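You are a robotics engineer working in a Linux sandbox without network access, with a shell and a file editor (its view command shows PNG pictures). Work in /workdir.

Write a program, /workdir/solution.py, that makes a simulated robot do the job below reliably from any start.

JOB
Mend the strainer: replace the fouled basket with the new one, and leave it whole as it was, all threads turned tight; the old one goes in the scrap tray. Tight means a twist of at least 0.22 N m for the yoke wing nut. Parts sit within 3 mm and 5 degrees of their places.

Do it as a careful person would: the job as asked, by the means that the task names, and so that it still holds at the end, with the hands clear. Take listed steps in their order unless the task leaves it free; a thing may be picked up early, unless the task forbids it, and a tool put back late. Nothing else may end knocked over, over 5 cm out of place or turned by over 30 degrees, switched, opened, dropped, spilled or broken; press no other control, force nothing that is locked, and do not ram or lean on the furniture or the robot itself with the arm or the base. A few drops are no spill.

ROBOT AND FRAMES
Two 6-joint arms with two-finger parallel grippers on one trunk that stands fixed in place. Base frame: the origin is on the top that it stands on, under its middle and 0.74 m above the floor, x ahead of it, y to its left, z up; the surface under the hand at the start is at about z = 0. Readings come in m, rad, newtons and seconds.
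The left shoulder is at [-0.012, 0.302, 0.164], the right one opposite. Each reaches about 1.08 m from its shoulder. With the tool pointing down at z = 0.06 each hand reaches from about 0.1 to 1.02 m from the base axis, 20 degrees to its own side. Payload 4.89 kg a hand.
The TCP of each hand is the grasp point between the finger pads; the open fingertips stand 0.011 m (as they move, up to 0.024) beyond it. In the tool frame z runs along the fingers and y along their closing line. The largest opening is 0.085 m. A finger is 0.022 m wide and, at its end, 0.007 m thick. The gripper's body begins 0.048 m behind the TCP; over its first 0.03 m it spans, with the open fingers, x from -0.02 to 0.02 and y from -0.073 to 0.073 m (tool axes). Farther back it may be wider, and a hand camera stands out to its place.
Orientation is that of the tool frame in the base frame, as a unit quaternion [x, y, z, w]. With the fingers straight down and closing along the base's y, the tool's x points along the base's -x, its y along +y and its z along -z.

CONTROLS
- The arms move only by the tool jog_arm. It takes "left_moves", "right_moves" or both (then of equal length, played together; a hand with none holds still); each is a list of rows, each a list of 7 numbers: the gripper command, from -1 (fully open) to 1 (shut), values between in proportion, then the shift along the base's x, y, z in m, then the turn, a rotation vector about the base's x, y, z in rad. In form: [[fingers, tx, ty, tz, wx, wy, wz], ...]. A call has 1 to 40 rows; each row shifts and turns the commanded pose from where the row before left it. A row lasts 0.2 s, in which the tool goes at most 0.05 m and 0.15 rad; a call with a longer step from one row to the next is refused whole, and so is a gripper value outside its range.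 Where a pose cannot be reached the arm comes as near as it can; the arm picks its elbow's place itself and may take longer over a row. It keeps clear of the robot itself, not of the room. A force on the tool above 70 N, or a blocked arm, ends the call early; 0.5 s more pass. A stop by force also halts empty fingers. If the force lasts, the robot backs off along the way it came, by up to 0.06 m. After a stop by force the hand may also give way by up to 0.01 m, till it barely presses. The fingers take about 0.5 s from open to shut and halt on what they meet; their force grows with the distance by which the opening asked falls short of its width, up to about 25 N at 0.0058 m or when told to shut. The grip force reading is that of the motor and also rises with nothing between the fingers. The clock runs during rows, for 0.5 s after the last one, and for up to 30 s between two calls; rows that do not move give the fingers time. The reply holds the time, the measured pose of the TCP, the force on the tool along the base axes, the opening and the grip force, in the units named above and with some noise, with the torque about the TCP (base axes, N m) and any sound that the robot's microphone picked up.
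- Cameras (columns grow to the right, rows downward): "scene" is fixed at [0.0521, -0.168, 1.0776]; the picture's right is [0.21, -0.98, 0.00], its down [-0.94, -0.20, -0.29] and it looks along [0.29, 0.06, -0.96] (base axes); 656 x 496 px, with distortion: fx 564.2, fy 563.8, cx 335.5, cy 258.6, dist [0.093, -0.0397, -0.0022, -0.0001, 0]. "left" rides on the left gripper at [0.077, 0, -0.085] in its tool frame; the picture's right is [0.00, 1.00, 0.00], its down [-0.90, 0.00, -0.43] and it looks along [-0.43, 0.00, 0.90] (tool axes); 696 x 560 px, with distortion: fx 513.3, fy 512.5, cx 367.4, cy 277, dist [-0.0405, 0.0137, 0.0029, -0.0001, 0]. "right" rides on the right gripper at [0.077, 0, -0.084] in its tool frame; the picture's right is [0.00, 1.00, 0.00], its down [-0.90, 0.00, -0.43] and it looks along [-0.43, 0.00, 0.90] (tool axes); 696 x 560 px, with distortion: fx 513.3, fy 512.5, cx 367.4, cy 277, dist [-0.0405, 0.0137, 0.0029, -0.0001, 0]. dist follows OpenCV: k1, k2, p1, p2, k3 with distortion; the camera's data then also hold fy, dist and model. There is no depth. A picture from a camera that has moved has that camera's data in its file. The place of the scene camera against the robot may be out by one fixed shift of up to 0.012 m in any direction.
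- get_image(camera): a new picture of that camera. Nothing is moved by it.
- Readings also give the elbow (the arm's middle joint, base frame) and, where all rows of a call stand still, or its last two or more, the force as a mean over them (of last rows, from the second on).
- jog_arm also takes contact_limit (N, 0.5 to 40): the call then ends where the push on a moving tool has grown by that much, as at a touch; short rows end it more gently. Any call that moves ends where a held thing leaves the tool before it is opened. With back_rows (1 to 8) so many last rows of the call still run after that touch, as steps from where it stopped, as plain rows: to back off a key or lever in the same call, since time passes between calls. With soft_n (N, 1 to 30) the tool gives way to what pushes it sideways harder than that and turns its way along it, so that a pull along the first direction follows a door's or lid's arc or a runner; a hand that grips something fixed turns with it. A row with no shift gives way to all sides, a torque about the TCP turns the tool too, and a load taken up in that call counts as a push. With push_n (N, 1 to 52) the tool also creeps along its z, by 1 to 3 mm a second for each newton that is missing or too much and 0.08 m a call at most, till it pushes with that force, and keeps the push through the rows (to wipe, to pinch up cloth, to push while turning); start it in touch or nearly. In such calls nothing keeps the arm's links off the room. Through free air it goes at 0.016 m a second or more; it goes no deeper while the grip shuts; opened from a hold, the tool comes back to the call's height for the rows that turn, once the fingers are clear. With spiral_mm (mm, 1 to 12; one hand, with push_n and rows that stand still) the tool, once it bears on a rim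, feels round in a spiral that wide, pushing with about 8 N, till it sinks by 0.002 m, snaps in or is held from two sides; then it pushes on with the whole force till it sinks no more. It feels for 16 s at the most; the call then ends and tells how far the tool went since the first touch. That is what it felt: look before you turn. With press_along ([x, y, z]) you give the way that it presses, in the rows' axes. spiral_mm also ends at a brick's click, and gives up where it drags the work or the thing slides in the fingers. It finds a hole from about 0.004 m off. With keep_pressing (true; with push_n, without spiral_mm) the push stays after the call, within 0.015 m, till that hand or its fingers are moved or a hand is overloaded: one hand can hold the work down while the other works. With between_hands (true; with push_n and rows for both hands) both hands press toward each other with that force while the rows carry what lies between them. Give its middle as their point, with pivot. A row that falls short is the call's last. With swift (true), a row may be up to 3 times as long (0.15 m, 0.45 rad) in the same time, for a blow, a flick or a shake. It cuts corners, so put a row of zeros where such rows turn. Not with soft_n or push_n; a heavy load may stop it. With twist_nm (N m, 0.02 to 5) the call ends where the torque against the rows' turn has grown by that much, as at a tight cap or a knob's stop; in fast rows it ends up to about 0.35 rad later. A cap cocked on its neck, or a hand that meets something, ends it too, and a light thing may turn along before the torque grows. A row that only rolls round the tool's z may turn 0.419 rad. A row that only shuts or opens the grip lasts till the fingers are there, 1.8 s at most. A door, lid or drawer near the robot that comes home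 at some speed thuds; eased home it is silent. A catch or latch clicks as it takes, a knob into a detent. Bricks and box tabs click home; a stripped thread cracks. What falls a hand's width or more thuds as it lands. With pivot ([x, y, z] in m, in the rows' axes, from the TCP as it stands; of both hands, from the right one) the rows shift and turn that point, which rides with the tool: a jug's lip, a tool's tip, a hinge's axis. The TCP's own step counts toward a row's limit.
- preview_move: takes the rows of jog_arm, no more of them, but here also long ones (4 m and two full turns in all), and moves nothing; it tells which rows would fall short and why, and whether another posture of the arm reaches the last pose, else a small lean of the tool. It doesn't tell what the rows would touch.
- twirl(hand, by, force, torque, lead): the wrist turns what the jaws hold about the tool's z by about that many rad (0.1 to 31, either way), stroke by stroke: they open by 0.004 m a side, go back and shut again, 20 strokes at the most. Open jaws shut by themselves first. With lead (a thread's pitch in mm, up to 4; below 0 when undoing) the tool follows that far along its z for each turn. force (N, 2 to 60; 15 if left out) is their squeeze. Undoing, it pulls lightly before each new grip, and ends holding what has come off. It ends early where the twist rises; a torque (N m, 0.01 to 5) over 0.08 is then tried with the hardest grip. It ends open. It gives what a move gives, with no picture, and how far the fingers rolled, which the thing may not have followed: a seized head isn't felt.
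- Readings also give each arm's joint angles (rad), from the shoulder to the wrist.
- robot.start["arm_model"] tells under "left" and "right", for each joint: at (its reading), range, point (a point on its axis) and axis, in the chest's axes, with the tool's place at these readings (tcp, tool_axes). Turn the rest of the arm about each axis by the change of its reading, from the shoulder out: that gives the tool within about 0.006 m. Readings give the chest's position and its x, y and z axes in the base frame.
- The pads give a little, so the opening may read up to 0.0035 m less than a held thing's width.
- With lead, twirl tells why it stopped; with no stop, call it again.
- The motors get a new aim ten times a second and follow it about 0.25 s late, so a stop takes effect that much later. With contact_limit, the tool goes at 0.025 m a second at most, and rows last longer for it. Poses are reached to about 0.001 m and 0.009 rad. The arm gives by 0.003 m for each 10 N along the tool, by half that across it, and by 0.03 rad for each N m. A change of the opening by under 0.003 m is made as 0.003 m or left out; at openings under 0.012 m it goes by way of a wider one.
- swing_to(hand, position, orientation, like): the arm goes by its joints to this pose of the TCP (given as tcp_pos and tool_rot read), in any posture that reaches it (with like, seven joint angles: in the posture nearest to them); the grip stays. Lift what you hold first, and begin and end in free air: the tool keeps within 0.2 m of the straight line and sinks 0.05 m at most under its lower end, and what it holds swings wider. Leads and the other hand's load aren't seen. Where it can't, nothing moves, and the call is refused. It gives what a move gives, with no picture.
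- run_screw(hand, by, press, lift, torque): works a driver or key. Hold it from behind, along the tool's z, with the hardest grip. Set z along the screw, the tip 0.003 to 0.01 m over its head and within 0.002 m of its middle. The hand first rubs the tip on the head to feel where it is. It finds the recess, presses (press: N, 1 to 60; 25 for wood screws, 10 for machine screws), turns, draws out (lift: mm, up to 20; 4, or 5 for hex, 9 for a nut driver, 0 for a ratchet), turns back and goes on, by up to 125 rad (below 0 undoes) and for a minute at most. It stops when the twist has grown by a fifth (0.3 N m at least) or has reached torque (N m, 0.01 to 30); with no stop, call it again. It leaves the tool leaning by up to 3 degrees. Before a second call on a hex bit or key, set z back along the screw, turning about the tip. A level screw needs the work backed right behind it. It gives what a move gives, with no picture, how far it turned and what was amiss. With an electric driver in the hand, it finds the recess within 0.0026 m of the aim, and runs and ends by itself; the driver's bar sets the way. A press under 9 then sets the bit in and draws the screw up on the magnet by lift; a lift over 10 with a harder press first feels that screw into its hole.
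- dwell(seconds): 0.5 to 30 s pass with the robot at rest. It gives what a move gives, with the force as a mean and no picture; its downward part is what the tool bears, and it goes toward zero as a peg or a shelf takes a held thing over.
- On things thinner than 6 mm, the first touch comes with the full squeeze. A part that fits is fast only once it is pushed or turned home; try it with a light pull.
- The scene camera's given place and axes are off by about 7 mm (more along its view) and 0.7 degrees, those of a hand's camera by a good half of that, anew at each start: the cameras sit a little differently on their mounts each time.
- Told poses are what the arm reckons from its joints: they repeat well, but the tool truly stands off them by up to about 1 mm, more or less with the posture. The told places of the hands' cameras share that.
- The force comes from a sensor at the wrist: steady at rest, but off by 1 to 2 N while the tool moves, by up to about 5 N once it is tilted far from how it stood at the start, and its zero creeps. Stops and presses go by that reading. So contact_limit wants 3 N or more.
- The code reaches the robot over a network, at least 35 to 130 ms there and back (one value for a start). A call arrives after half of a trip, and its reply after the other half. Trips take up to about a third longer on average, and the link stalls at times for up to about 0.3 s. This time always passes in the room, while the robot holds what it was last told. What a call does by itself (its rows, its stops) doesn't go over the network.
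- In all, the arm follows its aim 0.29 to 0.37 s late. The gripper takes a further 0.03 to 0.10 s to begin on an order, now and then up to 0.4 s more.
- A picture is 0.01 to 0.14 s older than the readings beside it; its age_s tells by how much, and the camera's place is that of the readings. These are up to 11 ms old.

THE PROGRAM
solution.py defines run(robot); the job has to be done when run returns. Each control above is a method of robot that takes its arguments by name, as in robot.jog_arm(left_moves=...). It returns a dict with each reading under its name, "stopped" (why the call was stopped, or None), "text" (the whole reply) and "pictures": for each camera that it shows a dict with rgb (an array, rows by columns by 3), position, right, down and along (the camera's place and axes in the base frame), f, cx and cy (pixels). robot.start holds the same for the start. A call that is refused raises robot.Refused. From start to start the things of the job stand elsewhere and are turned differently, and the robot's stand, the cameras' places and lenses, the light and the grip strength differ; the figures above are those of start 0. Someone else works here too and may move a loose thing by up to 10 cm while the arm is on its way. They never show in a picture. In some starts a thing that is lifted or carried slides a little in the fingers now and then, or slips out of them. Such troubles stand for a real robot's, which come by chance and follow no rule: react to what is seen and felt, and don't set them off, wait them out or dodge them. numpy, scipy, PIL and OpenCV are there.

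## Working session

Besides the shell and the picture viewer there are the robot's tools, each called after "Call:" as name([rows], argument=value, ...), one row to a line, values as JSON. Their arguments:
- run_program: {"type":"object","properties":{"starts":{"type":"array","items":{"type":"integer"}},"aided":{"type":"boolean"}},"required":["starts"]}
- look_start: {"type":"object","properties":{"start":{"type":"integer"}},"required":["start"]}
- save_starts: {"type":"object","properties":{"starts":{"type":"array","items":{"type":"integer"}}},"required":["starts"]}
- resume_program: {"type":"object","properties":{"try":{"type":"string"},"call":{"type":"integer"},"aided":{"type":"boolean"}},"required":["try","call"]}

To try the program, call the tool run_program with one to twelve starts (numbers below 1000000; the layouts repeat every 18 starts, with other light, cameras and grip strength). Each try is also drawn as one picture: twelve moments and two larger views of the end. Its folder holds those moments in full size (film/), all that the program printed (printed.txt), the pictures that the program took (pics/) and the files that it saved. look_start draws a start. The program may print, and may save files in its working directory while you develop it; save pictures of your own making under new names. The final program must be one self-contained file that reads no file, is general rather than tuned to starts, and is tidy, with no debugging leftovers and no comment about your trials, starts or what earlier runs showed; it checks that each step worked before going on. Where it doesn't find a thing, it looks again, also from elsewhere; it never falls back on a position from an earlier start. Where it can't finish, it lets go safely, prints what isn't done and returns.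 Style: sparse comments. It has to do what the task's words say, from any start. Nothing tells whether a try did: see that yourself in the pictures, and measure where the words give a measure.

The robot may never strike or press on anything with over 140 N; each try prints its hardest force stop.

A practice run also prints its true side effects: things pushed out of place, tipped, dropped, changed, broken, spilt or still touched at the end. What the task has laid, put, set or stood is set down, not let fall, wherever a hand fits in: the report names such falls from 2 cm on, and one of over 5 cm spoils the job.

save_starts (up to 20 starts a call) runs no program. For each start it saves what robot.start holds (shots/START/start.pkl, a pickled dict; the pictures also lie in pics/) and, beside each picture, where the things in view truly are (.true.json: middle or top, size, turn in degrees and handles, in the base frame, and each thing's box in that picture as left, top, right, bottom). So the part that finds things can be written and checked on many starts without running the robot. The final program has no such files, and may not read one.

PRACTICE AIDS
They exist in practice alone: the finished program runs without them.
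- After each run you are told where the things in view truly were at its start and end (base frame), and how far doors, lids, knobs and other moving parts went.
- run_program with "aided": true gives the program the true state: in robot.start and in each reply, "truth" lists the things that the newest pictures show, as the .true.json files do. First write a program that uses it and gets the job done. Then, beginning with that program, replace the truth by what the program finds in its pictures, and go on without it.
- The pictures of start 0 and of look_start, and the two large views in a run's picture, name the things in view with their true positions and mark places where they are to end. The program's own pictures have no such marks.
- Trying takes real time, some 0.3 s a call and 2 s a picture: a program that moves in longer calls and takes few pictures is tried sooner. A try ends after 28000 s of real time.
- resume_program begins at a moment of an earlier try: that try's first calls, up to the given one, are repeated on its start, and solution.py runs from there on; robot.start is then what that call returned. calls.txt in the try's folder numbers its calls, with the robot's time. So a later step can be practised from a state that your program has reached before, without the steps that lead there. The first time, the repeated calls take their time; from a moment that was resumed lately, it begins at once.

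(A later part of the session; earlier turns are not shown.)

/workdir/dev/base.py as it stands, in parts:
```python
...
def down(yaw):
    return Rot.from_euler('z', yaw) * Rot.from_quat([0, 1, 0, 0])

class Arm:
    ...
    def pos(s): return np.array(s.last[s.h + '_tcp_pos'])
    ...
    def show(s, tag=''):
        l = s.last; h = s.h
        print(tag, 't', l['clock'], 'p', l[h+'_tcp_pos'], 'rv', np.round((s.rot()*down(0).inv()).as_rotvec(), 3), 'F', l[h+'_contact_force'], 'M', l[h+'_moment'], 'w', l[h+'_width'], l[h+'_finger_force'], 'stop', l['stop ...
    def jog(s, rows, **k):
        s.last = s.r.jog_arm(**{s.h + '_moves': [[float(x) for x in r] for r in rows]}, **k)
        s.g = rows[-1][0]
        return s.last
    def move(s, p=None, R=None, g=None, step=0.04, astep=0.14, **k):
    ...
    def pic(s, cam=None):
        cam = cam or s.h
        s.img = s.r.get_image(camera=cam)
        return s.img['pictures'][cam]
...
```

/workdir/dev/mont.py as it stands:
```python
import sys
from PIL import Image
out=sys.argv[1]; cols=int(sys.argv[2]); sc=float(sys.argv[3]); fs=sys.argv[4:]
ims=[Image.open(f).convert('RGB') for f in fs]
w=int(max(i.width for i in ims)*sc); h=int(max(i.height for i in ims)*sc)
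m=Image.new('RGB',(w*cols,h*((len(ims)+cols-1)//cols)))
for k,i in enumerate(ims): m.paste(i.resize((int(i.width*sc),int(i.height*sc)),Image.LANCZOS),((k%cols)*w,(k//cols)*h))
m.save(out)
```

View /workdir/pics/a.png

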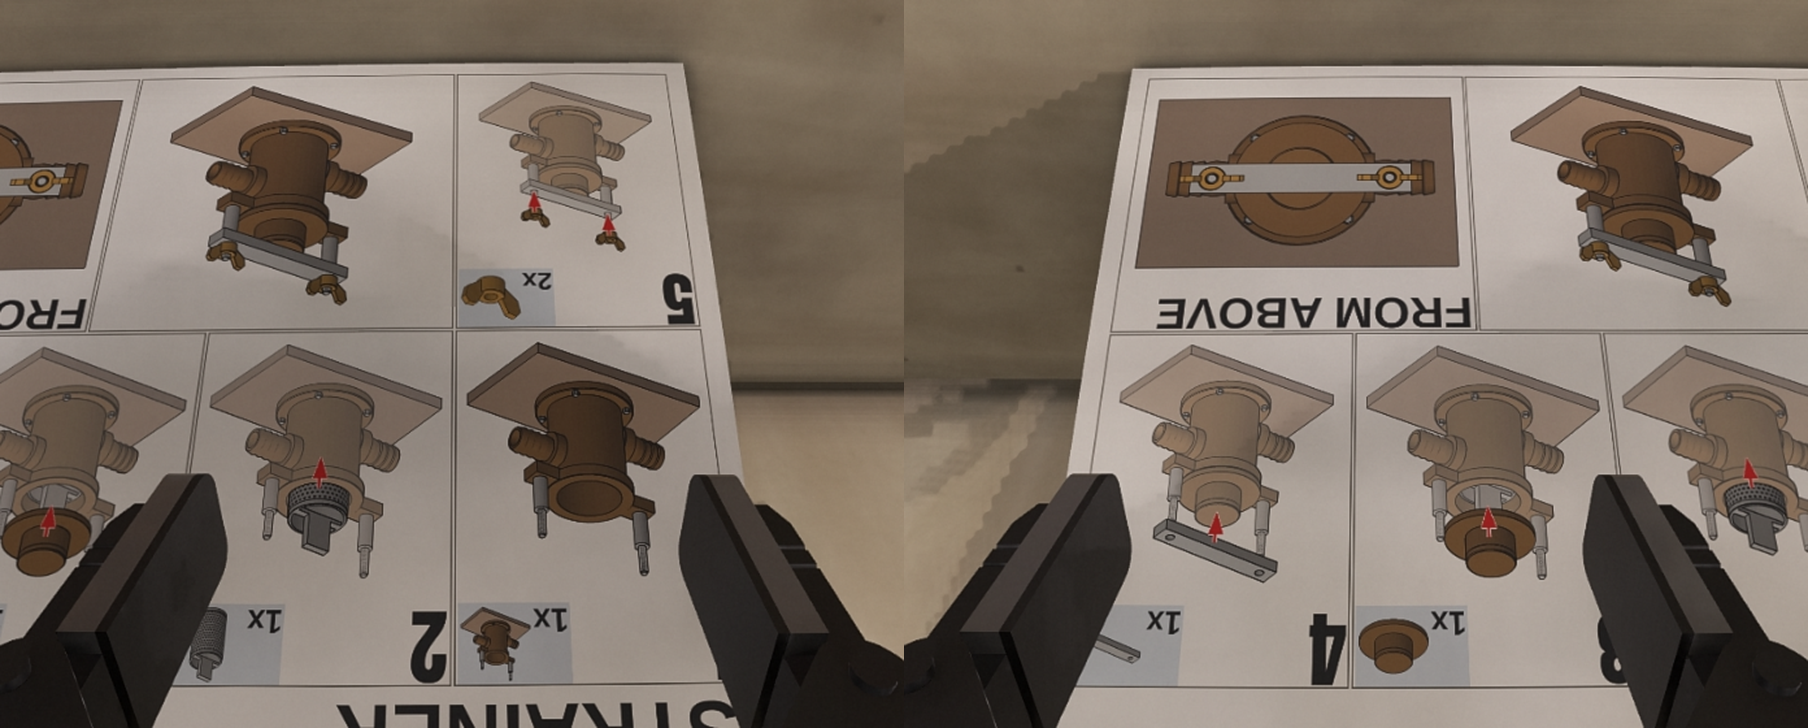

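View /workdir/pics/b.png

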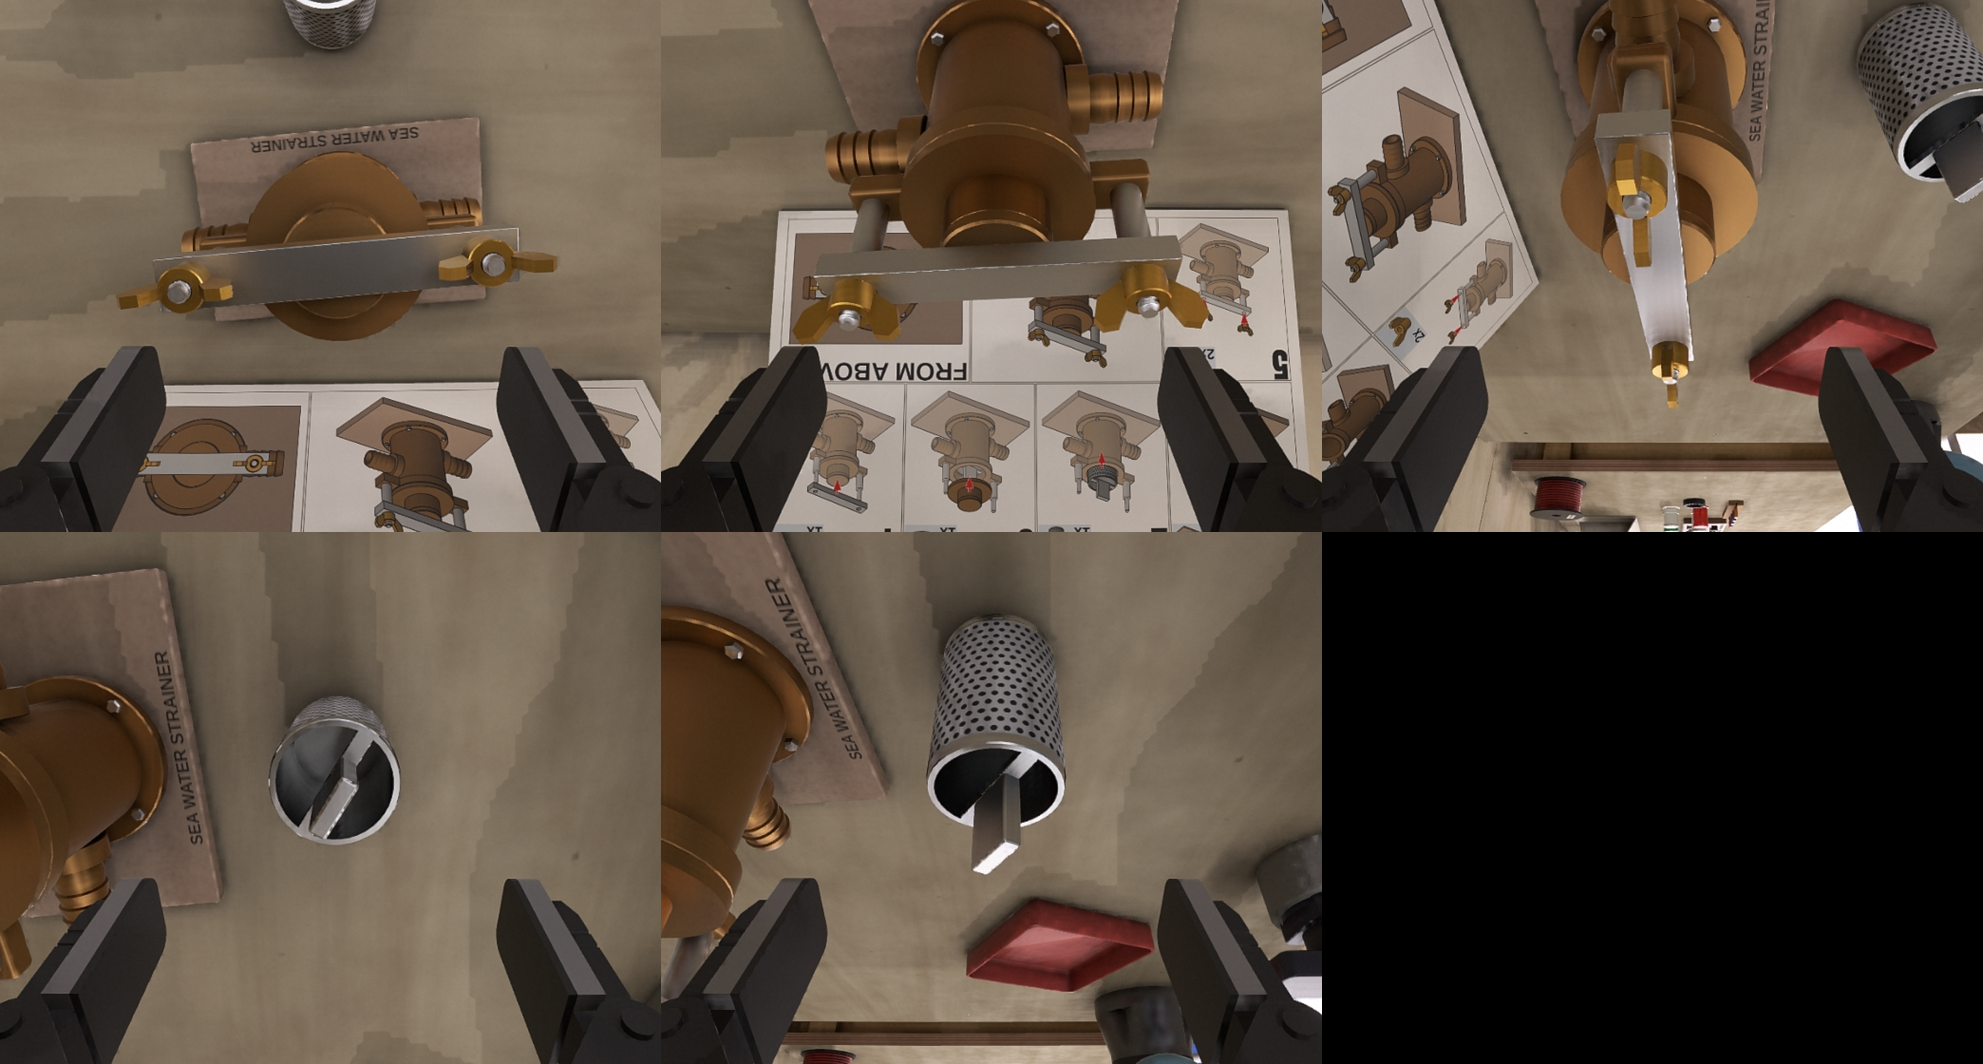

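```bash
cd /workdir; cat > dev/crop.py <<'EOF'
import sys
from PIL import Image
# crop.py out cols scale size file:x:y ...
out=sys.argv[1]; cols=int(sys.argv[2]); sc=float(sys.argv[3]); w,h=map(int,sys.argv[4].split('x')); it=sys.argv[5:]
W,H=int(w*sc),int(h*sc)
m=Image.new('RGB',(W*min(cols,len(it)),H*((len(it)+cols-1)//cols)))
for k,s in enumerate(it):
    f,x,y=s.split(':'); x=int(x);y=int(y)
    m.paste(Image.open(f).convert('RGB').crop((x-w//2,y-h//2,x-w//2+w,y-h//2+h)).resize((W,H),Image.BICUBIC),((k%cols)*W,(k//cols)*H))
m.save(out)
EOF
P=runs/003_start0/pics; python3 dev/crop.py pics/a.png 2 4 160x110 $P/015_right.png:185:305 $P/015_right.png:520:275 $P/020_right.png:195:315 $P/020_right.png:515:305
```

```text
(no output)
```

View /workdir/pics/a.png

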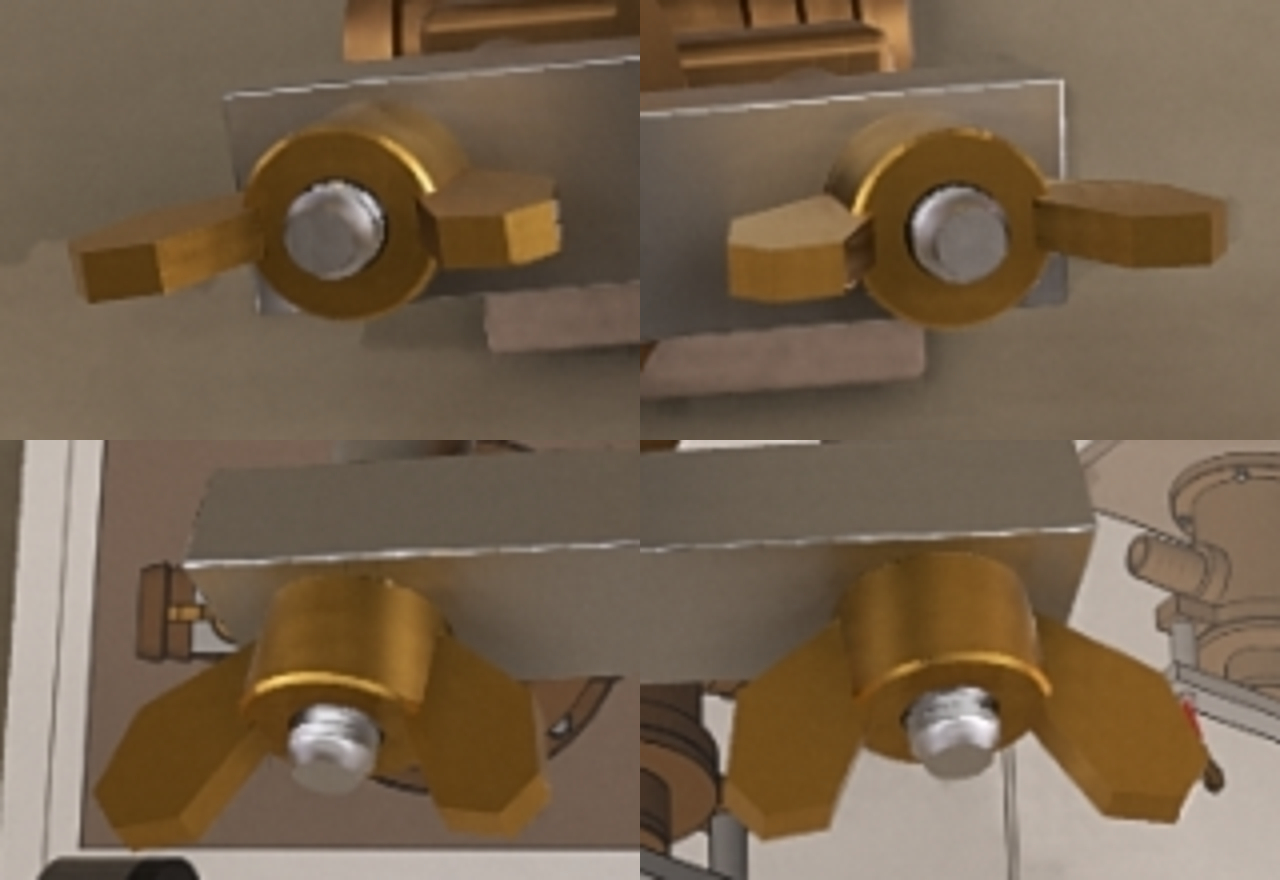

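```bash
cd /workdir; cat dev/base.py > solution.py; cat >> solution.py <<'EOF'

def run(robot):
    a = Arm(robot, 'right'); b = Arm(robot, 'left')
    b.move([0.40, 0.35, 0.42])
    a.last = b.last
    c = np.array([0.425, -0.201]); y = np.radians(5)
    u = np.array([-np.sin(y), np.cos(y)])
    n1 = c - 0.058 * u
    a.move([*n1, 0.26], down(y), g=-0.4); a.show()
    a.move([*n1, 0.2], down(y)); a.show()
    a.pic()
    a.jog([[1,0,0,0,0,0,0]]); a.show('grip')
    a.pic()
    for i in range(4):
        a.jog([[1,0,0,0,0,0,0.05]]*2); a.show('turn')
    a.pic()
    print([t for t in a.img['truth'] if 'nut' in t['name'] or 'pot' in t['name']])
    a.last = robot.twirl(hand='right', by=-6.28, force=25, lead=-1.25); a.show('twirl'); print(a.last['text'])
    a.pic()
    print([t for t in a.img['truth'] if 'nut' in t['name'] or 'pot' in t['name']])
EOF
```

```text
(no output)
```

Call:
run_program(starts=[0], aided=true)

```text
start 0: the program ran to its end; ended at 49 s after 13 calls; force stops 0; side effects: none; picture: runs/004_start0/film.png
truly, at the start (base frame, m): strainer pot middle [0.425, -0.201, 0.094], turned -85.0 degrees; new basket middle [0.276, -0.208, 0.061], turned -121.0 degrees; strainer lid middle [0.425, -0.201, 0.139], turned -85.0 degrees; clamp yoke middle [0.425, -0.201, 0.165], turned -85.0 degrees; yoke wing nut middle [0.42, -0.144, 0.183], turned -85.0 degrees; yoke wing nut middle [0.43, -0.259, 0.183], turned -85.0 degrees; scrap tray top [0.217, 0.17, 0.004], turned -116.0 degrees; leaflet middle [0.648, -0.175, 0.133], turned -89.0 degrees
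truly, at the end (base frame, m): strainer pot middle [0.425, -0.201, 0.094], turned -85.0 degrees; new basket middle [0.276, -0.208, 0.061], turned -121.0 degrees; strainer lid middle [0.425, -0.201, 0.139], turned -85.0 degrees; clamp yoke middle [0.425, -0.201, 0.165], turned -85.0 degrees; yoke wing nut middle [0.42, -0.144, 0.183], turned -85.0 degrees; yoke wing nut middle [0.43, -0.259, 0.184], turned -62.0 degrees; scrap tray top [0.217, 0.17, 0.004], turned -116.0 degrees; leaflet middle [0.648, -0.175, 0.133], turned -89.0 degrees
w 0.0599 0.0 stop None
grip t 6.7 p [0.4306, -0.2594, 0.1998] rv [ 0.002 -0.004  0.086] F [-0.4, -0.2, 0.4] M [-0.17, -0.03, 0.0] w 0.0414 25.1 stop None
turn t 7.9 p [0.4306, -0.2594, 0.1998] rv [ 0.    -0.002  0.184] F [0.3, -0.2, 0.1] M [-0.02, 0.06, -0.05] w 0.0414 25.2 stop None
turn t 9.0 p [0.4306, -0.2594, 0.1999] rv [ 0.    -0.002  0.289] F [0.0, -0.1, 0.2] M [0.01, 0.0, -0.02] w 0.0414 24.6 stop None
turn t 10.1 p [0.4306, -0.2595, 0.1999] rv [ 0.    -0.002  0.387] F [-0.7, -0.1, 0.0] M [0.0, -0.09, -0.03] w 0.0414 24.4 stop None
turn t 11.2 p [0.4306, -0.2595, 0.1999] rv [ 0.    -0.002  0.487] F [0.1, -0.3, 0.3] M [0.02, 0.02, -0.01] w 0.0414 24.7 stop None
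[{'name': 'strainer pot', 'centre': [0.425, -0.201, 0.094], 'size': [0.2, 0.13, 0.188], 'yaw': -85.0, 'tilt': 0, 'foot_top_z': [0.0, 0.188]}, {'name': 'yoke wing nut', 'centre': [0.42, -0.144, 0.183], 'size': [0.042, 0.018, 0.023], 'yaw': -85.0, 'tilt': 0, 'foot_top_z': [0.171, 0.194]}, {'name': 'yoke wing nut', 'centre': [0.43, -0.259, 0.183], 'size': [0.042, 0.018, 0.023], 'yaw': -62.0, 'tilt': 0, 'foot_top_z': [0.171, 0.194]}]
twirl t 48.8 p [0.431, -0.2592, 0.2016] rv [0.012 0.    0.483] F [-0.5, 0.0, -0.3] M [-0.01, -0.07, 0.01] w 0.0611 0.0 stop None
clock: 48.8
left_tcp_pos: [0.3998, 0.3494, 0.4194]
left_tool_rot: [0.0, 1.0, 0.0, 0.0]
left_contact_force: [-0.4, -0.6, 0.6]
left_mean force: [-0.32, -0.63, 0.46]
left_moment: [0.1, -0.06, 0.0]
left_width: 0.0851
left_finger_force: 0.1
left_joint angles: [-0.192, -0.38, 0.0, 1.686, 1.304, 1.571, -0.192]
left_elbow: [-0.094, 0.383, 0.559]
right_tcp_pos: [0.431, -0.2592, 0.2016]
right_tool_rot: [-0.239, 0.971, 0.006, 0.0]
right_contact_force: [-0.5, 0.0, -0.3]
right_mean force: [-0.28, -0.05, -0.51]
right_moment: [-0.01, -0.07, 0.01]
right_width: 0.0611
right_finger_force: 0.0
right_joint angles: [0.063, -0.206, 0.0, 2.131, 1.923, 1.559, -0.421]
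right_elbow: [-0.0271, -0.418, 0.58]
chest position: [0.0001, -0.0, 0.1639]
chest axes: [[1.0, 0.0, 0.0], [0.0, 1.0, 0.0], [0.0, 0.0, 1.0]]
fingers rolled: -6.283
strokes: 4
[{'name': 'strainer pot', 'centre': [0.425, -0.201, 0.094], 'size': [0.2, 0.13, 0.188], 'yaw': -85.0, 'tilt': 0, 'foot_top_z': [0.0, 0.188]}, {'name': 'yoke wing nut', 'centre': [0.42, -0.144, 0.183], 'size': [0.042, 0.018, 0.023], 'yaw': -85.0, 'tilt': 0, 'foot_top_z': [0.171, 0.194]}, {'name': 'yoke wing nut', 'centre': [0.43, -0.259, 0.184], 'size': [0.042, 0.018, 0.023], 'yaw': -62.0, 'tilt': 0, 'foot_top_z': [0.172, 0.195]}]
```

```bash
cd /workdir; R=$(ls -d runs/* | tail -1); cat $R/printed.txt | cut -c1-700; cat $R/calls.txt | tr '\n' ';'; fs=($(ls $R/pics/*_right.png | tail -n +2)); python3 dev/mont.py pics/a.png 2 0.8 ${fs[@]}
```

```text
 t 4.4 p [0.4298, -0.2587, 0.2605] rv [-0.004  0.002  0.086] F [-0.3, -0.2, 0.0] M [0.04, -0.05, 0.01] w 0.0599 0.1 stop None
 t 5.5 p [0.4305, -0.2585, 0.1995] rv [ 0.    -0.002  0.086] F [-0.4, 0.0, 0.5] M [-0.01, -0.07, 0.03] w 0.0599 0.0 stop None
grip t 6.7 p [0.4306, -0.2594, 0.1998] rv [ 0.002 -0.004  0.086] F [-0.4, -0.2, 0.4] M [-0.17, -0.03, 0.0] w 0.0414 25.1 stop None
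turn t 7.9 p [0.4306, -0.2594, 0.1998] rv [ 0.    -0.002  0.184] F [0.3, -0.2, 0.1] M [-0.02, 0.06, -0.05] w 0.0414 25.2 stop None
turn t 9.0 p [0.4306, -0.2594, 0.1999] rv [ 0.    -0.002  0.289] F [0.0, -0.1, 0.2] M [0.01, 0.0, -0.02] w 0.0414 24.6 stop None
turn t 10.1 p [0.4306, -0.2595, 0.1999] rv [ 0.    -0.002  0.387] F [-0.7, -0.1, 0.0] M [0.0, -0.09, -0.03] w 0.0414 24.4 stop None
turn t 11.2 p [0.4306, -0.2595, 0.1999] rv [ 0.    -0.002  0.487] F [0.1, -0.3, 0.3] M [0.02, 0.02, -0.01] w 0.0414 24.7 stop None
[{'name': 'strainer pot', 'centre': [0.425, -0.201, 0.094], 'size': [0.2, 0.13, 0.188], 'yaw': -85.0, 'tilt': 0, 'foot_top_z': [0.0, 0.188]}, {'name': 'yoke wing nut', 'centre': [0.42, -0.144, 0.183], 'size': [0.042, 0.018, 0.023], 'yaw': -85.0, 'tilt': 0, 'foot_top_z': [0.171, 0.194]}, {'name': 'yoke wing nut', 'centre': [0.43, -0.259, 0.183], 'size': [0.042, 0.018, 0.023], 'yaw': -62.0, 'tilt': 0, 'foot_top_z': [0.171, 0.194]}]
twirl t 48.8 p [0.431, -0.2592, 0.2016] rv [0.012 0.    0.483] F [-0.5, 0.0, -0.3] M [-0.01, -0.07, 0.01] w 0.0611 0.0 stop None
clock: 48.8
left_tcp_pos: [0.3998, 0.3494, 0.4194]
left_tool_rot: [0.0, 1.0, 0.0, 0.0]
left_contact_force: [-0.4, -0.6, 0.6]
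left_mean force: [-0.32, -0.63, 0.46]
left_moment: [0.1, -0.06, 0.0]
left_width: 0.0851
left_finger_force: 0.1
left_joint angles: [-0.192, -0.38, 0.0, 1.686, 1.304, 1.571, -0.192]
left_elbow: [-0.094, 0.383, 0.559]
right_tcp_pos: [0.431, -0.2592, 0.2016]
right_tool_rot: [-0.239, 0.971, 0.006, 0.0]
right_contact_force: [-0.5, 0.0, -0.3]
right_mean force: [-0.28, -0.05, -0.51]
right_moment: [-0.01, -0.07, 0.01]
right_width: 0.0611
right_finger_force: 0.0
right_joint angles: [0.063, -0.206, 0.0, 2.131, 1.923, 1.559, -0.421]
right_elbow: [-0.0271, -0.418, 0.58]
chest position: [0.0001, -0.0, 0.1639]
chest axes: [[1.0, 0.0, 0.0], [0.0, 1.0, 0.0], [0.0, 0.0, 1.0]]
fingers rolled: -6.283
strokes: 4
[{'name': 'strainer pot', 'centre': [0.425, -0.201, 0.094], 'size': [0.2, 0.13, 0.188], 'yaw': -85.0, 'tilt': 0, 'foot_top_z': [0.0, 0.188]}, {'name': 'yoke wing nut', 'centre': [0.42, -0.144, 0.183], 'size': [0.042, 0.018, 0.023], 'yaw': -85.0, 'tilt': 0, 'foot_top_z': [0.171, 0.194]}, {'name': 'yoke wing nut', 'centre': [0.43, -0.259, 0.184], 'size': [0.042, 0.018, 0.023], 'yaw': -62.0, 'tilt': 0, 'foot_top_z': [0.172, 0.195]}]
1 2.5 s jog_arm;2 4.4 s jog_arm;3 5.5 s jog_arm;4 5.6 s get_image;5 6.7 s jog_arm;6 6.8 s get_image;7 7.9 s jog_arm;8 9.0 s jog_arm;9 10.1 s jog_arm;10 11.2 s jog_arm;11 11.2 s get_image;12 48.8 s twirl;13 48.8 s get_image;
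```

View /workdir/pics/a.png

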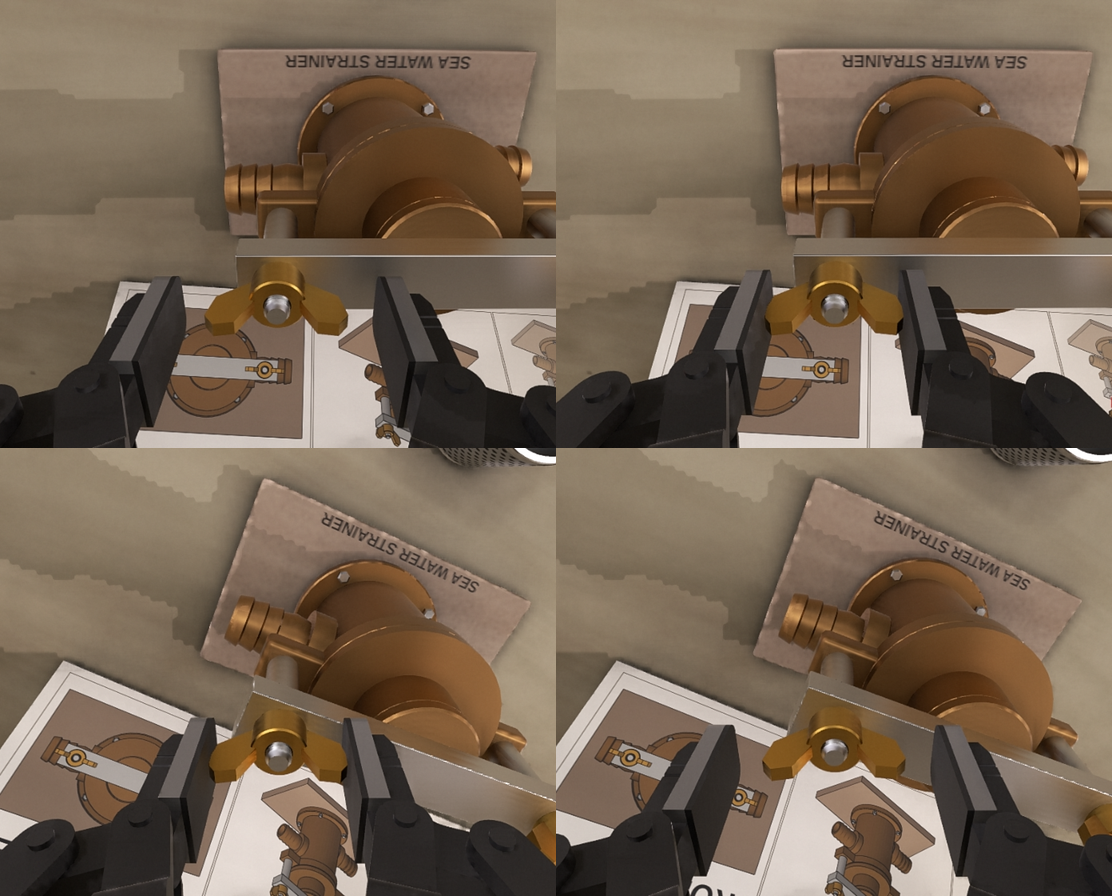

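```bash
cd /workdir; cat dev/base.py > solution.py; cat >> solution.py <<'EOF'

def run(robot):
    a = Arm(robot, 'right'); b = Arm(robot, 'left')
    b.move([0.40, 0.35, 0.42])
    a.last = b.last
    c = np.array([0.425, -0.201]); y = np.radians(5)
    u = np.array([-np.sin(y), np.cos(y)])
    n1 = c - 0.058 * u
    a.move([*n1, 0.26], down(y), g=-0.3); a.show()
    a.move([*n1, 0.2], down(y)); a.show()
    for k in range(30):
        a.jog([[1,0,0,0,0,0,0]]); a.show('grip')
        if k == 0:
            for i in range(5):
                a.jog([[1,0,0,0,0,0,0.02]]); a.show('  small')
            a.jog([[1,0,0,0.000625/8,0,0,(np.pi-0.1)/8]]*8+[[1,0,0,0,0,0,0]]*2); a.show('turn')
        else:
            a.jog([[1,0,0,0.000625/8,0,0,np.pi/8]]*8+[[1,0,0,0,0,0,0]]*2); a.show('turn')
        z = a.pos()[2]
        a.jog([[1,0,0,0.0015,0,0,0]]+[[1,0,0,0,0,0,0]]*3); a.show('pull'); print('    ', a.last['right_mean force'])
        if k % 4 == 0:
            a.pic(); print([(t['centre'], t['yaw'], t['foot_top_z']) for t in a.img['truth'] if 'nut' in t['name'] or 'pot' in t['name']])
        if a.last['right_mean force'][2] > -1.5:
            print('free', k); break
        a.jog([[1,0,0,-0.0015,0,0,0]])
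        a.jog([[-0.3,0,0,0,0,0,0]])
        a.jog([[-0.3,0,0,0,0,0,-np.pi/8]]*8); a.show('back')
    a.pic(); print([(t['centre'], t['yaw'], t['foot_top_z']) for t in a.img['truth'] if 'nut' in t['name'] or 'pot' in t['name']])
EOF
```

```text
(no output)
```

Call:
run_program(starts=[0], aided=true)

```text
start 0: the program ran to its end; ended at 143 s after 88 calls; force stops 0; side effects: sea nut1 is still touched; picture: runs/005_start0/film.png
truly, at the start (base frame, m): strainer pot middle [0.425, -0.201, 0.094], turned -85.0 degrees; new basket middle [0.276, -0.208, 0.061], turned -121.0 degrees; strainer lid middle [0.425, -0.201, 0.139], turned -85.0 degrees; clamp yoke middle [0.425, -0.201, 0.165], turned -85.0 degrees; yoke wing nut middle [0.42, -0.144, 0.183], turned -85.0 degrees; yoke wing nut middle [0.43, -0.259, 0.183], turned -85.0 degrees; scrap tray top [0.217, 0.17, 0.004], turned -116.0 degrees; leaflet middle [0.648, -0.175, 0.133], turned -89.0 degrees
truly, at the end (base frame, m): strainer pot middle [0.425, -0.201, 0.094], turned -85.0 degrees; new basket middle [0.276, -0.208, 0.061], turned -121.0 degrees; strainer lid middle [0.425, -0.201, 0.139], turned -85.0 degrees; clamp yoke middle [0.425, -0.201, 0.165], turned -85.0 degrees; yoke wing nut middle [0.42, -0.144, 0.183], turned -85.0 degrees; yoke wing nut middle [0.43, -0.259, 0.192], turned 93.0 degrees; scrap tray top [0.217, 0.17, 0.004], turned -116.0 degrees; leaflet middle [0.648, -0.175, 0.133], turned -89.0 degrees
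-0.2581, 0.2073] rv [ 0.008  0.    -0.004] F [-0.4, 0.1, -0.6] M [-0.01, -0.05, -0.01] w 0.0551 0.1 stop None
grip t 105.8 p [0.4298, -0.2592, 0.2074] rv [ 0.004  0.    -0.006] F [-0.1, -3.5, -0.1] M [-0.04, -0.08, 0.0] w 0.0422 24.6 stop None
turn t 108.5 p [0.4313, -0.2591, 0.208] rv [-0.013  0.009  3.136] F [3.7, -1.3, -0.7] M [0.07, -0.11, -0.04] w 0.0422 25.0 stop None
pull t 110.0 p [0.4313, -0.2591, 0.208] rv [-0.013  0.013  3.136] F [4.4, -1.5, -3.5] M [0.03, -0.11, -0.04] w 0.0422 24.8 stop None
     [4.62, -1.29, -3.31]
back t 114.7 p [0.43, -0.2584, 0.2081] rv [ 0.006  0.002 -0.006] F [-0.3, 0.0, -0.7] M [0.01, -0.05, -0.01] w 0.0551 0.0 stop None
grip t 116.4 p [0.4299, -0.2593, 0.2084] rv [ 0.004  0.004 -0.006] F [-0.6, -2.5, 1.8] M [-0.3, -0.04, 0.02] w 0.0422 24.9 stop None
turn t 119.1 p [0.4309, -0.2591, 0.2091] rv [-0.009  0.009  3.138] F [4.6, -1.7, -0.4] M [0.04, -0.03, -0.05] w 0.0422 25.0 stop None
pull t 120.6 p [0.4309, -0.2591, 0.2091] rv [-0.009  0.013  3.138] F [5.0, -1.3, -2.5] M [-0.03, -0.1, -0.04] w 0.0422 24.6 stop None
     [4.76, -1.68, -2.99]
back t 125.5 p [0.4299, -0.2583, 0.2086] rv [ 0.006  0.002 -0.004] F [-0.1, -0.1, -0.4] M [0.01, -0.01, 0.0] w 0.0551 0.1 stop None
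grip t 127.3 p [0.4297, -0.2593, 0.2086] rv [ 0.002  0.002 -0.006] F [0.1, -3.5, -0.6] M [-0.02, -0.02, 0.01] w 0.0422 24.8 stop None
turn t 130.0 p [0.4311, -0.2592, 0.2094] rv [-0.009  0.009  3.138] F [3.9, -1.4, -0.4] M [0.14, -0.14, -0.04] w 0.0422 24.9 stop None
pull t 131.5 p [0.431, -0.2592, 0.2094] rv [-0.009  0.013  3.138] F [4.6, -1.6, -3.1] M [0.02, -0.07, -0.03] w 0.0422 24.4 stop None
     [4.7, -1.86, -3.01]
back t 136.5 p [0.4298, -0.2586, 0.2094] rv [ 0.008  0.002 -0.006] F [-0.5, 0.1, -0.4] M [-0.01, -0.06, 0.0] w 0.0551 0.1 stop None
grip t 138.2 p [0.43, -0.2595, 0.2097] rv [ 0.004  0.002 -0.006] F [0.1, -3.8, -0.8] M [0.01, -0.04, 0.01] w 0.0422 24.4 stop None
turn t 140.9 p [0.4305, -0.259, 0.2099] rv [ 0.013 -0.016 -3.138] F [3.7, -2.1, -0.4] M [-0.04, -0.09, -0.01] w 0.0422 24.9 stop None
pull t 142.4 p [0.4306, -0.2584, 0.2116] rv [ 0.009 -0.022 -3.138] F [0.2, -2.8, -0.8] M [0.1, -0.04, -0.02] w 0.0422 24.6 stop None
     [0.73, -2.52, -1.38]
[([0.425, -0.201, 0.094], -85.0, [0.0, 0.188]), ([0.42, -0.144, 0.183], -85.0, [0.171, 0.194]), ([0.43, -0.259, 0.192], 93.0, [0.18, 0.204])]
free 12
[([0.425, -0.201, 0.094], -85.0, [0.0, 0.188]), ([0.42, -0.144, 0.183], -85.0, [0.171, 0.194]), ([0.43, -0.259, 0.192], 93.0, [0.18, 0.204])]
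```

```bash
cd /workdir; R=$(ls -d runs/* | tail -1); cat $R/printed.txt | cut -c1-200 | head -60
```

```text
 t 4.4 p [0.43, -0.2583, 0.2602] rv [-0.006 -0.004  0.086] F [0.2, -0.1, 0.0] M [0.02, 0.02, 0.01] w 0.0551 0.1 stop None
 t 5.5 p [0.4299, -0.2593, 0.2004] rv [0.002 0.    0.086] F [-0.2, 0.0, 0.4] M [-0.01, -0.05, 0.03] w 0.0551 0.0 stop None
grip t 7.2 p [0.43, -0.2592, 0.2006] rv [ 0.008 -0.002  0.086] F [-0.5, -0.1, 2.9] M [-0.03, 0.04, 0.03] w 0.0414 24.6 stop None
  small t 8.1 p [0.4301, -0.2592, 0.2006] rv [0.008 0.006 0.106] F [0.1, -0.2, 3.4] M [0.03, -0.06, -0.08] w 0.0414 24.9 stop None
  small t 9.0 p [0.4301, -0.2592, 0.2006] rv [0.008 0.006 0.122] F [0.1, 0.2, 3.0] M [-0.03, -0.02, -0.05] w 0.0414 24.8 stop None
  small t 9.9 p [0.4301, -0.2592, 0.2006] rv [0.008 0.006 0.14 ] F [0.2, 0.2, 3.5] M [-0.04, 0.01, -0.06] w 0.0414 24.3 stop None
  small t 10.8 p [0.4301, -0.2592, 0.2006] rv [0.006 0.006 0.164] F [0.2, 0.0, 3.3] M [-0.01, -0.01, -0.05] w 0.0414 24.2 stop None
  small t 11.7 p [0.4301, -0.2593, 0.2006] rv [0.006 0.006 0.188] F [0.0, 0.1, 3.0] M [-0.04, -0.01, -0.05] w 0.0414 24.5 stop None
turn t 14.0 p [0.4316, -0.259, 0.2012] rv [ 0.013 -0.013 -3.14 ] F [4.1, -1.8, 0.0] M [0.05, 0.02, -0.03] w 0.0414 25.0 stop None
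pull t 15.5 p [0.4316, -0.2589, 0.2012] rv [ 0.013 -0.013 -3.138] F [5.2, -2.1, -2.8] M [0.06, 0.02, -0.03] w 0.0414 24.9 stop None
     [4.89, -1.93, -2.71]
[([0.425, -0.201, 0.094], -85.0, [0.0, 0.188]), ([0.42, -0.144, 0.183], -85.0, [0.171, 0.194]), ([0.43, -0.259, 0.183], 90.0, [0.172, 0.195])]
back t 20.3 p [0.4297, -0.2583, 0.2009] rv [ 0.006 -0.002 -0.002] F [-0.1, 0.2, -0.2] M [-0.02, -0.01, 0.0] w 0.0551 0.1 stop None
grip t 22.0 p [0.4298, -0.2592, 0.2013] rv [ 0.006  0.    -0.002] F [-0.1, -2.7, 2.4] M [-0.27, -0.02, 0.01] w 0.0414 24.9 stop None
turn t 24.7 p [0.4317, -0.2592, 0.202] rv [-0.013  0.013  3.136] F [4.1, -1.2, -0.3] M [0.03, 0.0, -0.03] w 0.0414 24.4 stop None
pull t 26.2 p [0.4317, -0.2592, 0.202] rv [-0.013  0.013  3.136] F [4.4, -1.5, -2.3] M [0.05, -0.1, -0.02] w 0.0414 25.0 stop None
     [4.63, -1.44, -2.53]
back t 30.9 p [0.4299, -0.2583, 0.2016] rv [ 0.008  0.    -0.008] F [-0.2, -0.1, -0.2] M [0.0, -0.04, 0.0] w 0.0551 0.1 stop None
grip t 32.6 p [0.4299, -0.2593, 0.202] rv [ 0.004  0.002 -0.006] F [0.2, -3.2, -0.1] M [-0.21, -0.11, 0.03] w 0.0414 24.5 stop None
turn t 35.4 p [0.4313, -0.259, 0.2026] rv [-0.013  0.013  3.136] F [3.8, -1.6, -0.3] M [0.02, -0.01, -0.03] w 0.0414 24.9 stop None
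pull t 36.9 p [0.4313, -0.259, 0.2026] rv [-0.013  0.013  3.136] F [4.8, -2.0, -2.7] M [0.09, -0.03, -0.02] w 0.0414 24.1 stop None
     [4.36, -1.69, -2.74]
back t 41.6 p [0.4297, -0.2583, 0.2025] rv [ 0.006  0.    -0.008] F [-0.5, -0.4, -0.3] M [0.06, -0.08, 0.0] w 0.0551 0.1 stop None
grip t 43.3 p [0.4302, -0.2594, 0.2027] rv [ 0.006  0.    -0.008] F [0.2, -4.0, 0.0] M [0.05, -0.07, 0.03] w 0.0414 24.7 stop None
turn t 46.0 p [0.4312, -0.2592, 0.2034] rv [-0.013  0.013  3.138] F [3.6, -1.4, -0.1] M [0.01, -0.04, -0.04] w 0.0414 24.8 stop None
pull t 47.5 p [0.4312, -0.2592, 0.2034] rv [-0.013  0.013  3.138] F [4.3, -1.4, -2.9] M [0.02, -0.07, -0.04] w 0.0414 25.0 stop None
     [4.36, -1.26, -2.73]
back t 52.2 p [0.4296, -0.2582, 0.203] rv [ 0.006  0.006 -0.008] F [-0.2, -0.1, -0.2] M [0.01, -0.04, -0.01] w 0.0551 0.0 stop None
grip t 54.0 p [0.43, -0.2592, 0.2035] rv [ 0.004  0.006 -0.008] F [0.7, -3.2, 0.0] M [-0.21, 0.0, 0.01] w 0.0414 25.1 stop None
turn t 56.7 p [0.4317, -0.2592, 0.2041] rv [-0.006  0.009  3.138] F [3.3, -1.4, -0.4] M [0.08, -0.16, -0.03] w 0.0414 24.5 stop None
pull t 58.1 p [0.4317, -0.2592, 0.2041] rv [-0.006  0.009  3.138] F [3.7, -2.0, -3.2] M [0.13, -0.16, -0.03] w 0.0414 24.8 stop None
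     [3.96, -1.95, -3.02]
[([0.425, -0.201, 0.094], -85.0, [0.0, 0.188]), ([0.42, -0.144, 0.183], -85.0, [0.171, 0.194]), ([0.43, -0.259, 0.186], 92.0, [0.174, 0.197])]
back t 63.0 p [0.4299, -0.2582, 0.2039] rv [ 0.012  0.002 -0.004] F [-0.2, -0.5, -0.7] M [0.09, -0.03, 0.0] w 0.0551 0.0 stop None
grip t 64.1 p [0.43, -0.2591, 0.2042] rv [ 0.01   0.002 -0.004] F [0.5, -4.0, -0.4] M [0.01, -0.01, 0.01] w 0.0414 24.3 stop None
turn t 66.8 p [0.4311, -0.2591, 0.2048] rv [-0.013  0.016  3.136] F [3.3, -0.4, -0.5] M [-0.04, -0.07, -0.04] w 0.0414 25.3 stop None
pull t 68.3 p [0.4311, -0.259, 0.2048] rv [-0.013  0.019  3.136] F [3.9, -1.4, -3.5] M [-0.01, -0.08, -0.03] w 0.0414 25.2 stop None
     [3.93, -1.4, -3.2]
back t 72.6 p [0.43, -0.2585, 0.2044] rv [ 0.006  0.004 -0.006] F [-0.3, -0.4, 0.0] M [0.07, -0.04, -0.01] w 0.0551 0.0 stop None
grip t 74.3 p [0.4301, -0.2593, 0.2048] rv [ 0.006  0.004 -0.006] F [0.7, -3.5, -0.2] M [-0.17, 0.0, 0.0] w 0.0422 24.9 stop None
turn t 77.0 p [0.4313, -0.259, 0.2056] rv [-0.013  0.013  3.138] F [3.5, -1.3, 0.2] M [-0.02, -0.05, -0.05] w 0.0422 24.0 stop None
pull t 78.5 p [0.4313, -0.259, 0.2056] rv [-0.013  0.013  3.138] F [4.0, -1.5, -2.5] M [-0.02, -0.11, -0.04] w 0.0422 24.4 stop None
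     [4.13, -1.49, -2.71]
back t 83.2 p [0.4298, -0.2582, 0.2056] rv [ 0.008  0.002 -0.008] F [0.0, -0.1, -0.7] M [0.02, 0.0, 0.0] w 0.0551 0.1 stop None
grip t 84.9 p [0.4301, -0.2591, 0.2055] rv [ 0.008  0.002 -0.008] F [-0.1, -3.2, -0.3] M [-0.19, -0.05, 0.01] w 0.0422 24.5 stop None
turn t 87.6 p [0.4312, -0.2589, 0.2062] rv [-0.009  0.009  3.14 ] F [3.6, -1.5, -0.6] M [0.01, -0.07, 0.01] w 0.0422 25.1 stop None
pull t 89.1 p [0.4312, -0.2589, 0.2062] rv [-0.009  0.013  3.14 ] F [4.5, -1.2, -3.1] M [-0.03, -0.09, -0.01] w 0.0422 24.8 stop None
     [4.62, -1.18, -3.15]
back t 93.8 p [0.4301, -0.2581, 0.2065] rv [ 0.004  0.004 -0.008] F [-0.4, -0.3, -0.4] M [0.05, -0.06, 0.01] w 0.0551 0.1 stop None
grip t 95.5 p [0.4301, -0.2591, 0.2066] rv [ 0.002  0.006 -0.006] F [0.1, -3.1, -0.7] M [-0.22, -0.05, 0.02] w 0.0422 24.5 stop None
turn t 98.2 p [0.4311, -0.2591, 0.2071] rv [-0.016  0.009  3.134] F [4.3, -1.4, -0.4] M [0.05, -0.08, -0.04] w 0.0422 24.9 stop None
pull t 99.8 p [0.4311, -0.2591, 0.2071] rv [-0.009  0.009  3.138] F [4.6, -1.5, -3.3] M [0.0, -0.11, 0.01] w 0.0422 25.0 stop None
     [4.62, -1.62, -3.21]
[([0.425, -0.201, 0.094], -85.0, [0.0, 0.188]), ([0.42, -0.144, 0.183], -85.0, [0.171, 0.194]), ([0.43, -0.259, 0.188], 92.0, [0.177, 0.2])]
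back t 104.7 p [0.4299, -0.2581, 0.2073] rv [ 0.008  0.    -0.004] F [-0.4, 0.1, -0.6] M [-0.01, -0.05, -0.01] w 0.0551 0.1 stop None
grip t 105.8 p [0.4298, -0.2592, 0.2074] rv [ 0.004  0.    -0.006] F [-0.1, -3.5, -0.1] M [-0.04, -0.08, 0.0] w 0.0422 24.6 stop None
turn t 108.5 p [0.4313, -0.2591, 0.208] rv [-0.013  0.009  3.136] F [3.7, -1.3, -0.7] M [0.07, -0.11, -0.04] w 0.0422 25.0 stop None
pull t 110.0 p [0.4313, -0.2591, 0.208] rv [-0.013  0.013  3.136] F [4.4, -1.5, -3.5] M [0.03, -0.11, -0.04] w 0.0422 24.8 stop None
     [4.62, -1.29, -3.31]
back t 114.7 p [0.43, -0.2584, 0.2081] rv [ 0.006  0.002 -0.006] F [-0.3, 0.0, -0.7] M [0.01, -0.05, -0.01] w 0.0551 0.0 stop None
```

```bash
cd /workdir; tail -4 runs/005_start0/calls.txt; cat > dev/base.py <<'EOF'
import numpy as np, cv2, json
from scipy.spatial.transform import Rotation as Rot

def down(yaw):
    return Rot.from_euler('z', yaw) * Rot.from_quat([0, 1, 0, 0])
def G(w): return float(np.clip(1 - 2 * w / 0.085, -1, 1))

class Arm:
    def __init__(s, robot, hand, g=-1.0):
        s.r = robot; s.h = hand; s.last = robot.start; s.g = g
        s.p = s.pos(); s.R = s.rot()
    def pos(s): return np.array(s.last[s.h + '_tcp_pos'])
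    def rot(s): return Rot.from_quat(s.last[s.h + '_tool_rot'])
    def show(s, tag=''):
        l = s.last; h = s.h
        print(tag, 't', l['clock'], 'p', l[h+'_tcp_pos'], 'e', np.round((s.pos()-s.p)*1000,1), np.round((s.rot()*s.R.inv()).as_rotvec(), 3), 'F', l.get(h+'_mean force', l[h+'_contact_force']), 'M', l[h+'_moment'], 'w', l[h+'_width'], 'j6', l[h+'_joint angles'][6], l['stopped'] or '', [x for x in l['text'].split('\n') if not x.startswith(('left','right','chest','clock'))] or '')
    def jog(s, rows, **k):
        s.last = s.r.jog_arm(**{s.h + '_moves': [[float(x) for x in r] for r in rows]}, **k)
        s.g = rows[-1][0]
        for r in rows:
            s.p = s.p + r[1:4]; s.R = Rot.from_rotvec(r[4:7]) * s.R
        if s.last['stopped']:
            s.show('  STOP'); s.p = s.pos(); s.R = s.rot()
        return s.last
    def rows(s, p=None, R=None, g=None, step=0.045, astep=0.14, fr=None):
        g = s.g if g is None else g
        p0, R0 = fr or (s.p, s.R)
        d = np.zeros(3) if p is None else np.array(p) - p0
        w = np.zeros(3) if R is None else (R * R0.inv()).as_rotvec()
        n = max(1, int(np.ceil(max(np.linalg.norm(d) / step, np.linalg.norm(w) / astep))))
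        return [[g, *(d / n), *(w / n)]] * n
    def move(s, p=None, R=None, g=None, step=0.045, astep=0.14, still=0, **k):
        rows = s.rows(p, R, g, step, astep)
        rows = rows + [[rows[0][0],0,0,0,0,0,0]] * still
        for i in range(0, len(rows), 40):
            if s.jog(rows[i:i+40], **k)['stopped']: break
        return s.last
    def roll(s, a):
        n = int(np.ceil(abs(a)/0.41)); return s.jog([[s.g,0,0,0,0,0,a/n]]*n)
    def grip(s, width):
        return s.jog([[G(width), 0, 0, 0, 0, 0, 0]])
    def pic(s, tag='', cam=None):
        cam = cam or s.h
        s.img = s.r.get_image(camera=cam)
        s.n = getattr(s, 'n', 0) + 1
        p = s.img['pictures'][cam]
        import pickle
        pickle.dump(dict(pic=p, pos=s.pos(), quat=s.rot().as_quat(), width=s.last[s.h+'_width'], truth=s.img.get('truth')), open(f'v{s.n:02d}_{tag}.pkl','wb'))
        return p
    def tr(s, *names):
        print('   truth', [(t['name'], t.get('centre'), t['yaw'], t.get('tilt'), t.get('foot_top_z')) for t in s.img['truth'] if any(n in t['name'] for n in names)])
    def lookat(s, target, dist, yaw, pitch):
        R = Rot.from_euler('z', yaw) * Rot.from_euler('y', -(pitch - np.arctan2(0.43, 0.9))) * down(0)
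        al = R.apply([-0.43, 0, 0.9]); al /= np.linalg.norm(al)
        p = np.array(target) - al * dist - R.apply([0.077, 0, -0.084])
        return p, R
EOF
cat dev/base.py > solution.py; cat >> solution.py <<'EOF'

def run(robot):
    a = Arm(robot, 'right', 1.0)
    y = np.radians(5)
    u = np.array([-np.sin(y), np.cos(y)])
    n1 = np.array([0.4307, -0.2592]); n2 = n1 + 0.116 * u; c = (n1 + n2) / 2
    a.show('start'); a.R = down(np.pi)
    for i in range(4):
        a.move(a.p + [0,0,0.003], still=2); a.show('up')
    a.move(a.p + [0,0,0.02]); a.pic('nutheld'); a.tr('nut')
    a.roll(-np.pi + 0.01)
    a.move([0.42,-0.40,0.24], down(0)); a.move([0.42,-0.40,0.036]); a.show(); a.pic('nutlow')
    a.move([0.42,-0.40,0.02], step=0.002, contact_limit=3); a.show('touch')
    a.grip(0.055); a.show('open'); a.pic('nutset'); a.tr('nut')
    a.move([0.42,-0.40,0.1]); a.show(); a.pic('nuttable')
    a.move([0.42,-0.40,0.26])
    a.move([*n2, 0.26], down(y - np.pi/2)); a.show(); a.pic('nut2')
    a.move([*n2, 0.26], down(y)); a.show()
    a.move([*n2, 0.2]); a.show()
    o = G(0.054)
    for k in range(14):
        rows = [[1,0,0,0,0,0,0]]*3 + [[1,0,0,0.000625/8,0,0,np.pi/8]]*8 + [[1,0,0,0,0,0,0]]
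        if k < 10:
            rows += [[o,0,0,0,0,0,0]]*2 + [[o,0,0,0,0,0,-np.pi/8]]*8
            a.jog(rows); a.show('stroke')
            if k == 3: a.pic('s3'); a.tr('nut')
            continue
        a.jog(rows[:-1] + [[1,0,0,0.002,0,0,0]]+[[1,0,0,0,0,0,0]]*2); a.show('pull')
        if a.pos()[2] > a.p[2] - 0.0008: print('free', k); break
        a.jog([[1,0,0,-0.002,0,0,0]] + [[o,0,0,0,0,0,0]]*3 + [[o,0,0,0,0,0,-np.pi/8]]*8)
    a.move(a.p + [0,0,0.03], step=0.01); a.pic('nut2held'); a.tr('nut')
    a.roll(-np.pi)
    a.move([0.42,-0.48,0.24], down(0)); a.move([0.42,-0.48,0.036])
    a.move([0.42,-0.48,0.02], step=0.002, contact_limit=3); a.show('touch')
    a.grip(0.055); a.move([0.42,-0.48,0.26]); a.tr('nut')
    for yaw, pitch in [(y, 0.1), (y, 0.8), (y+1.57, 0.6)]:
        a.move(*a.lookat([*c, 0.17], 0.2, yaw, pitch)); a.pic('yoke')
    a.show('end')
EOF
```

```text
85 140.9 s jog_arm
86 142.4 s jog_arm
87 142.5 s get_image
88 142.5 s get_image
```

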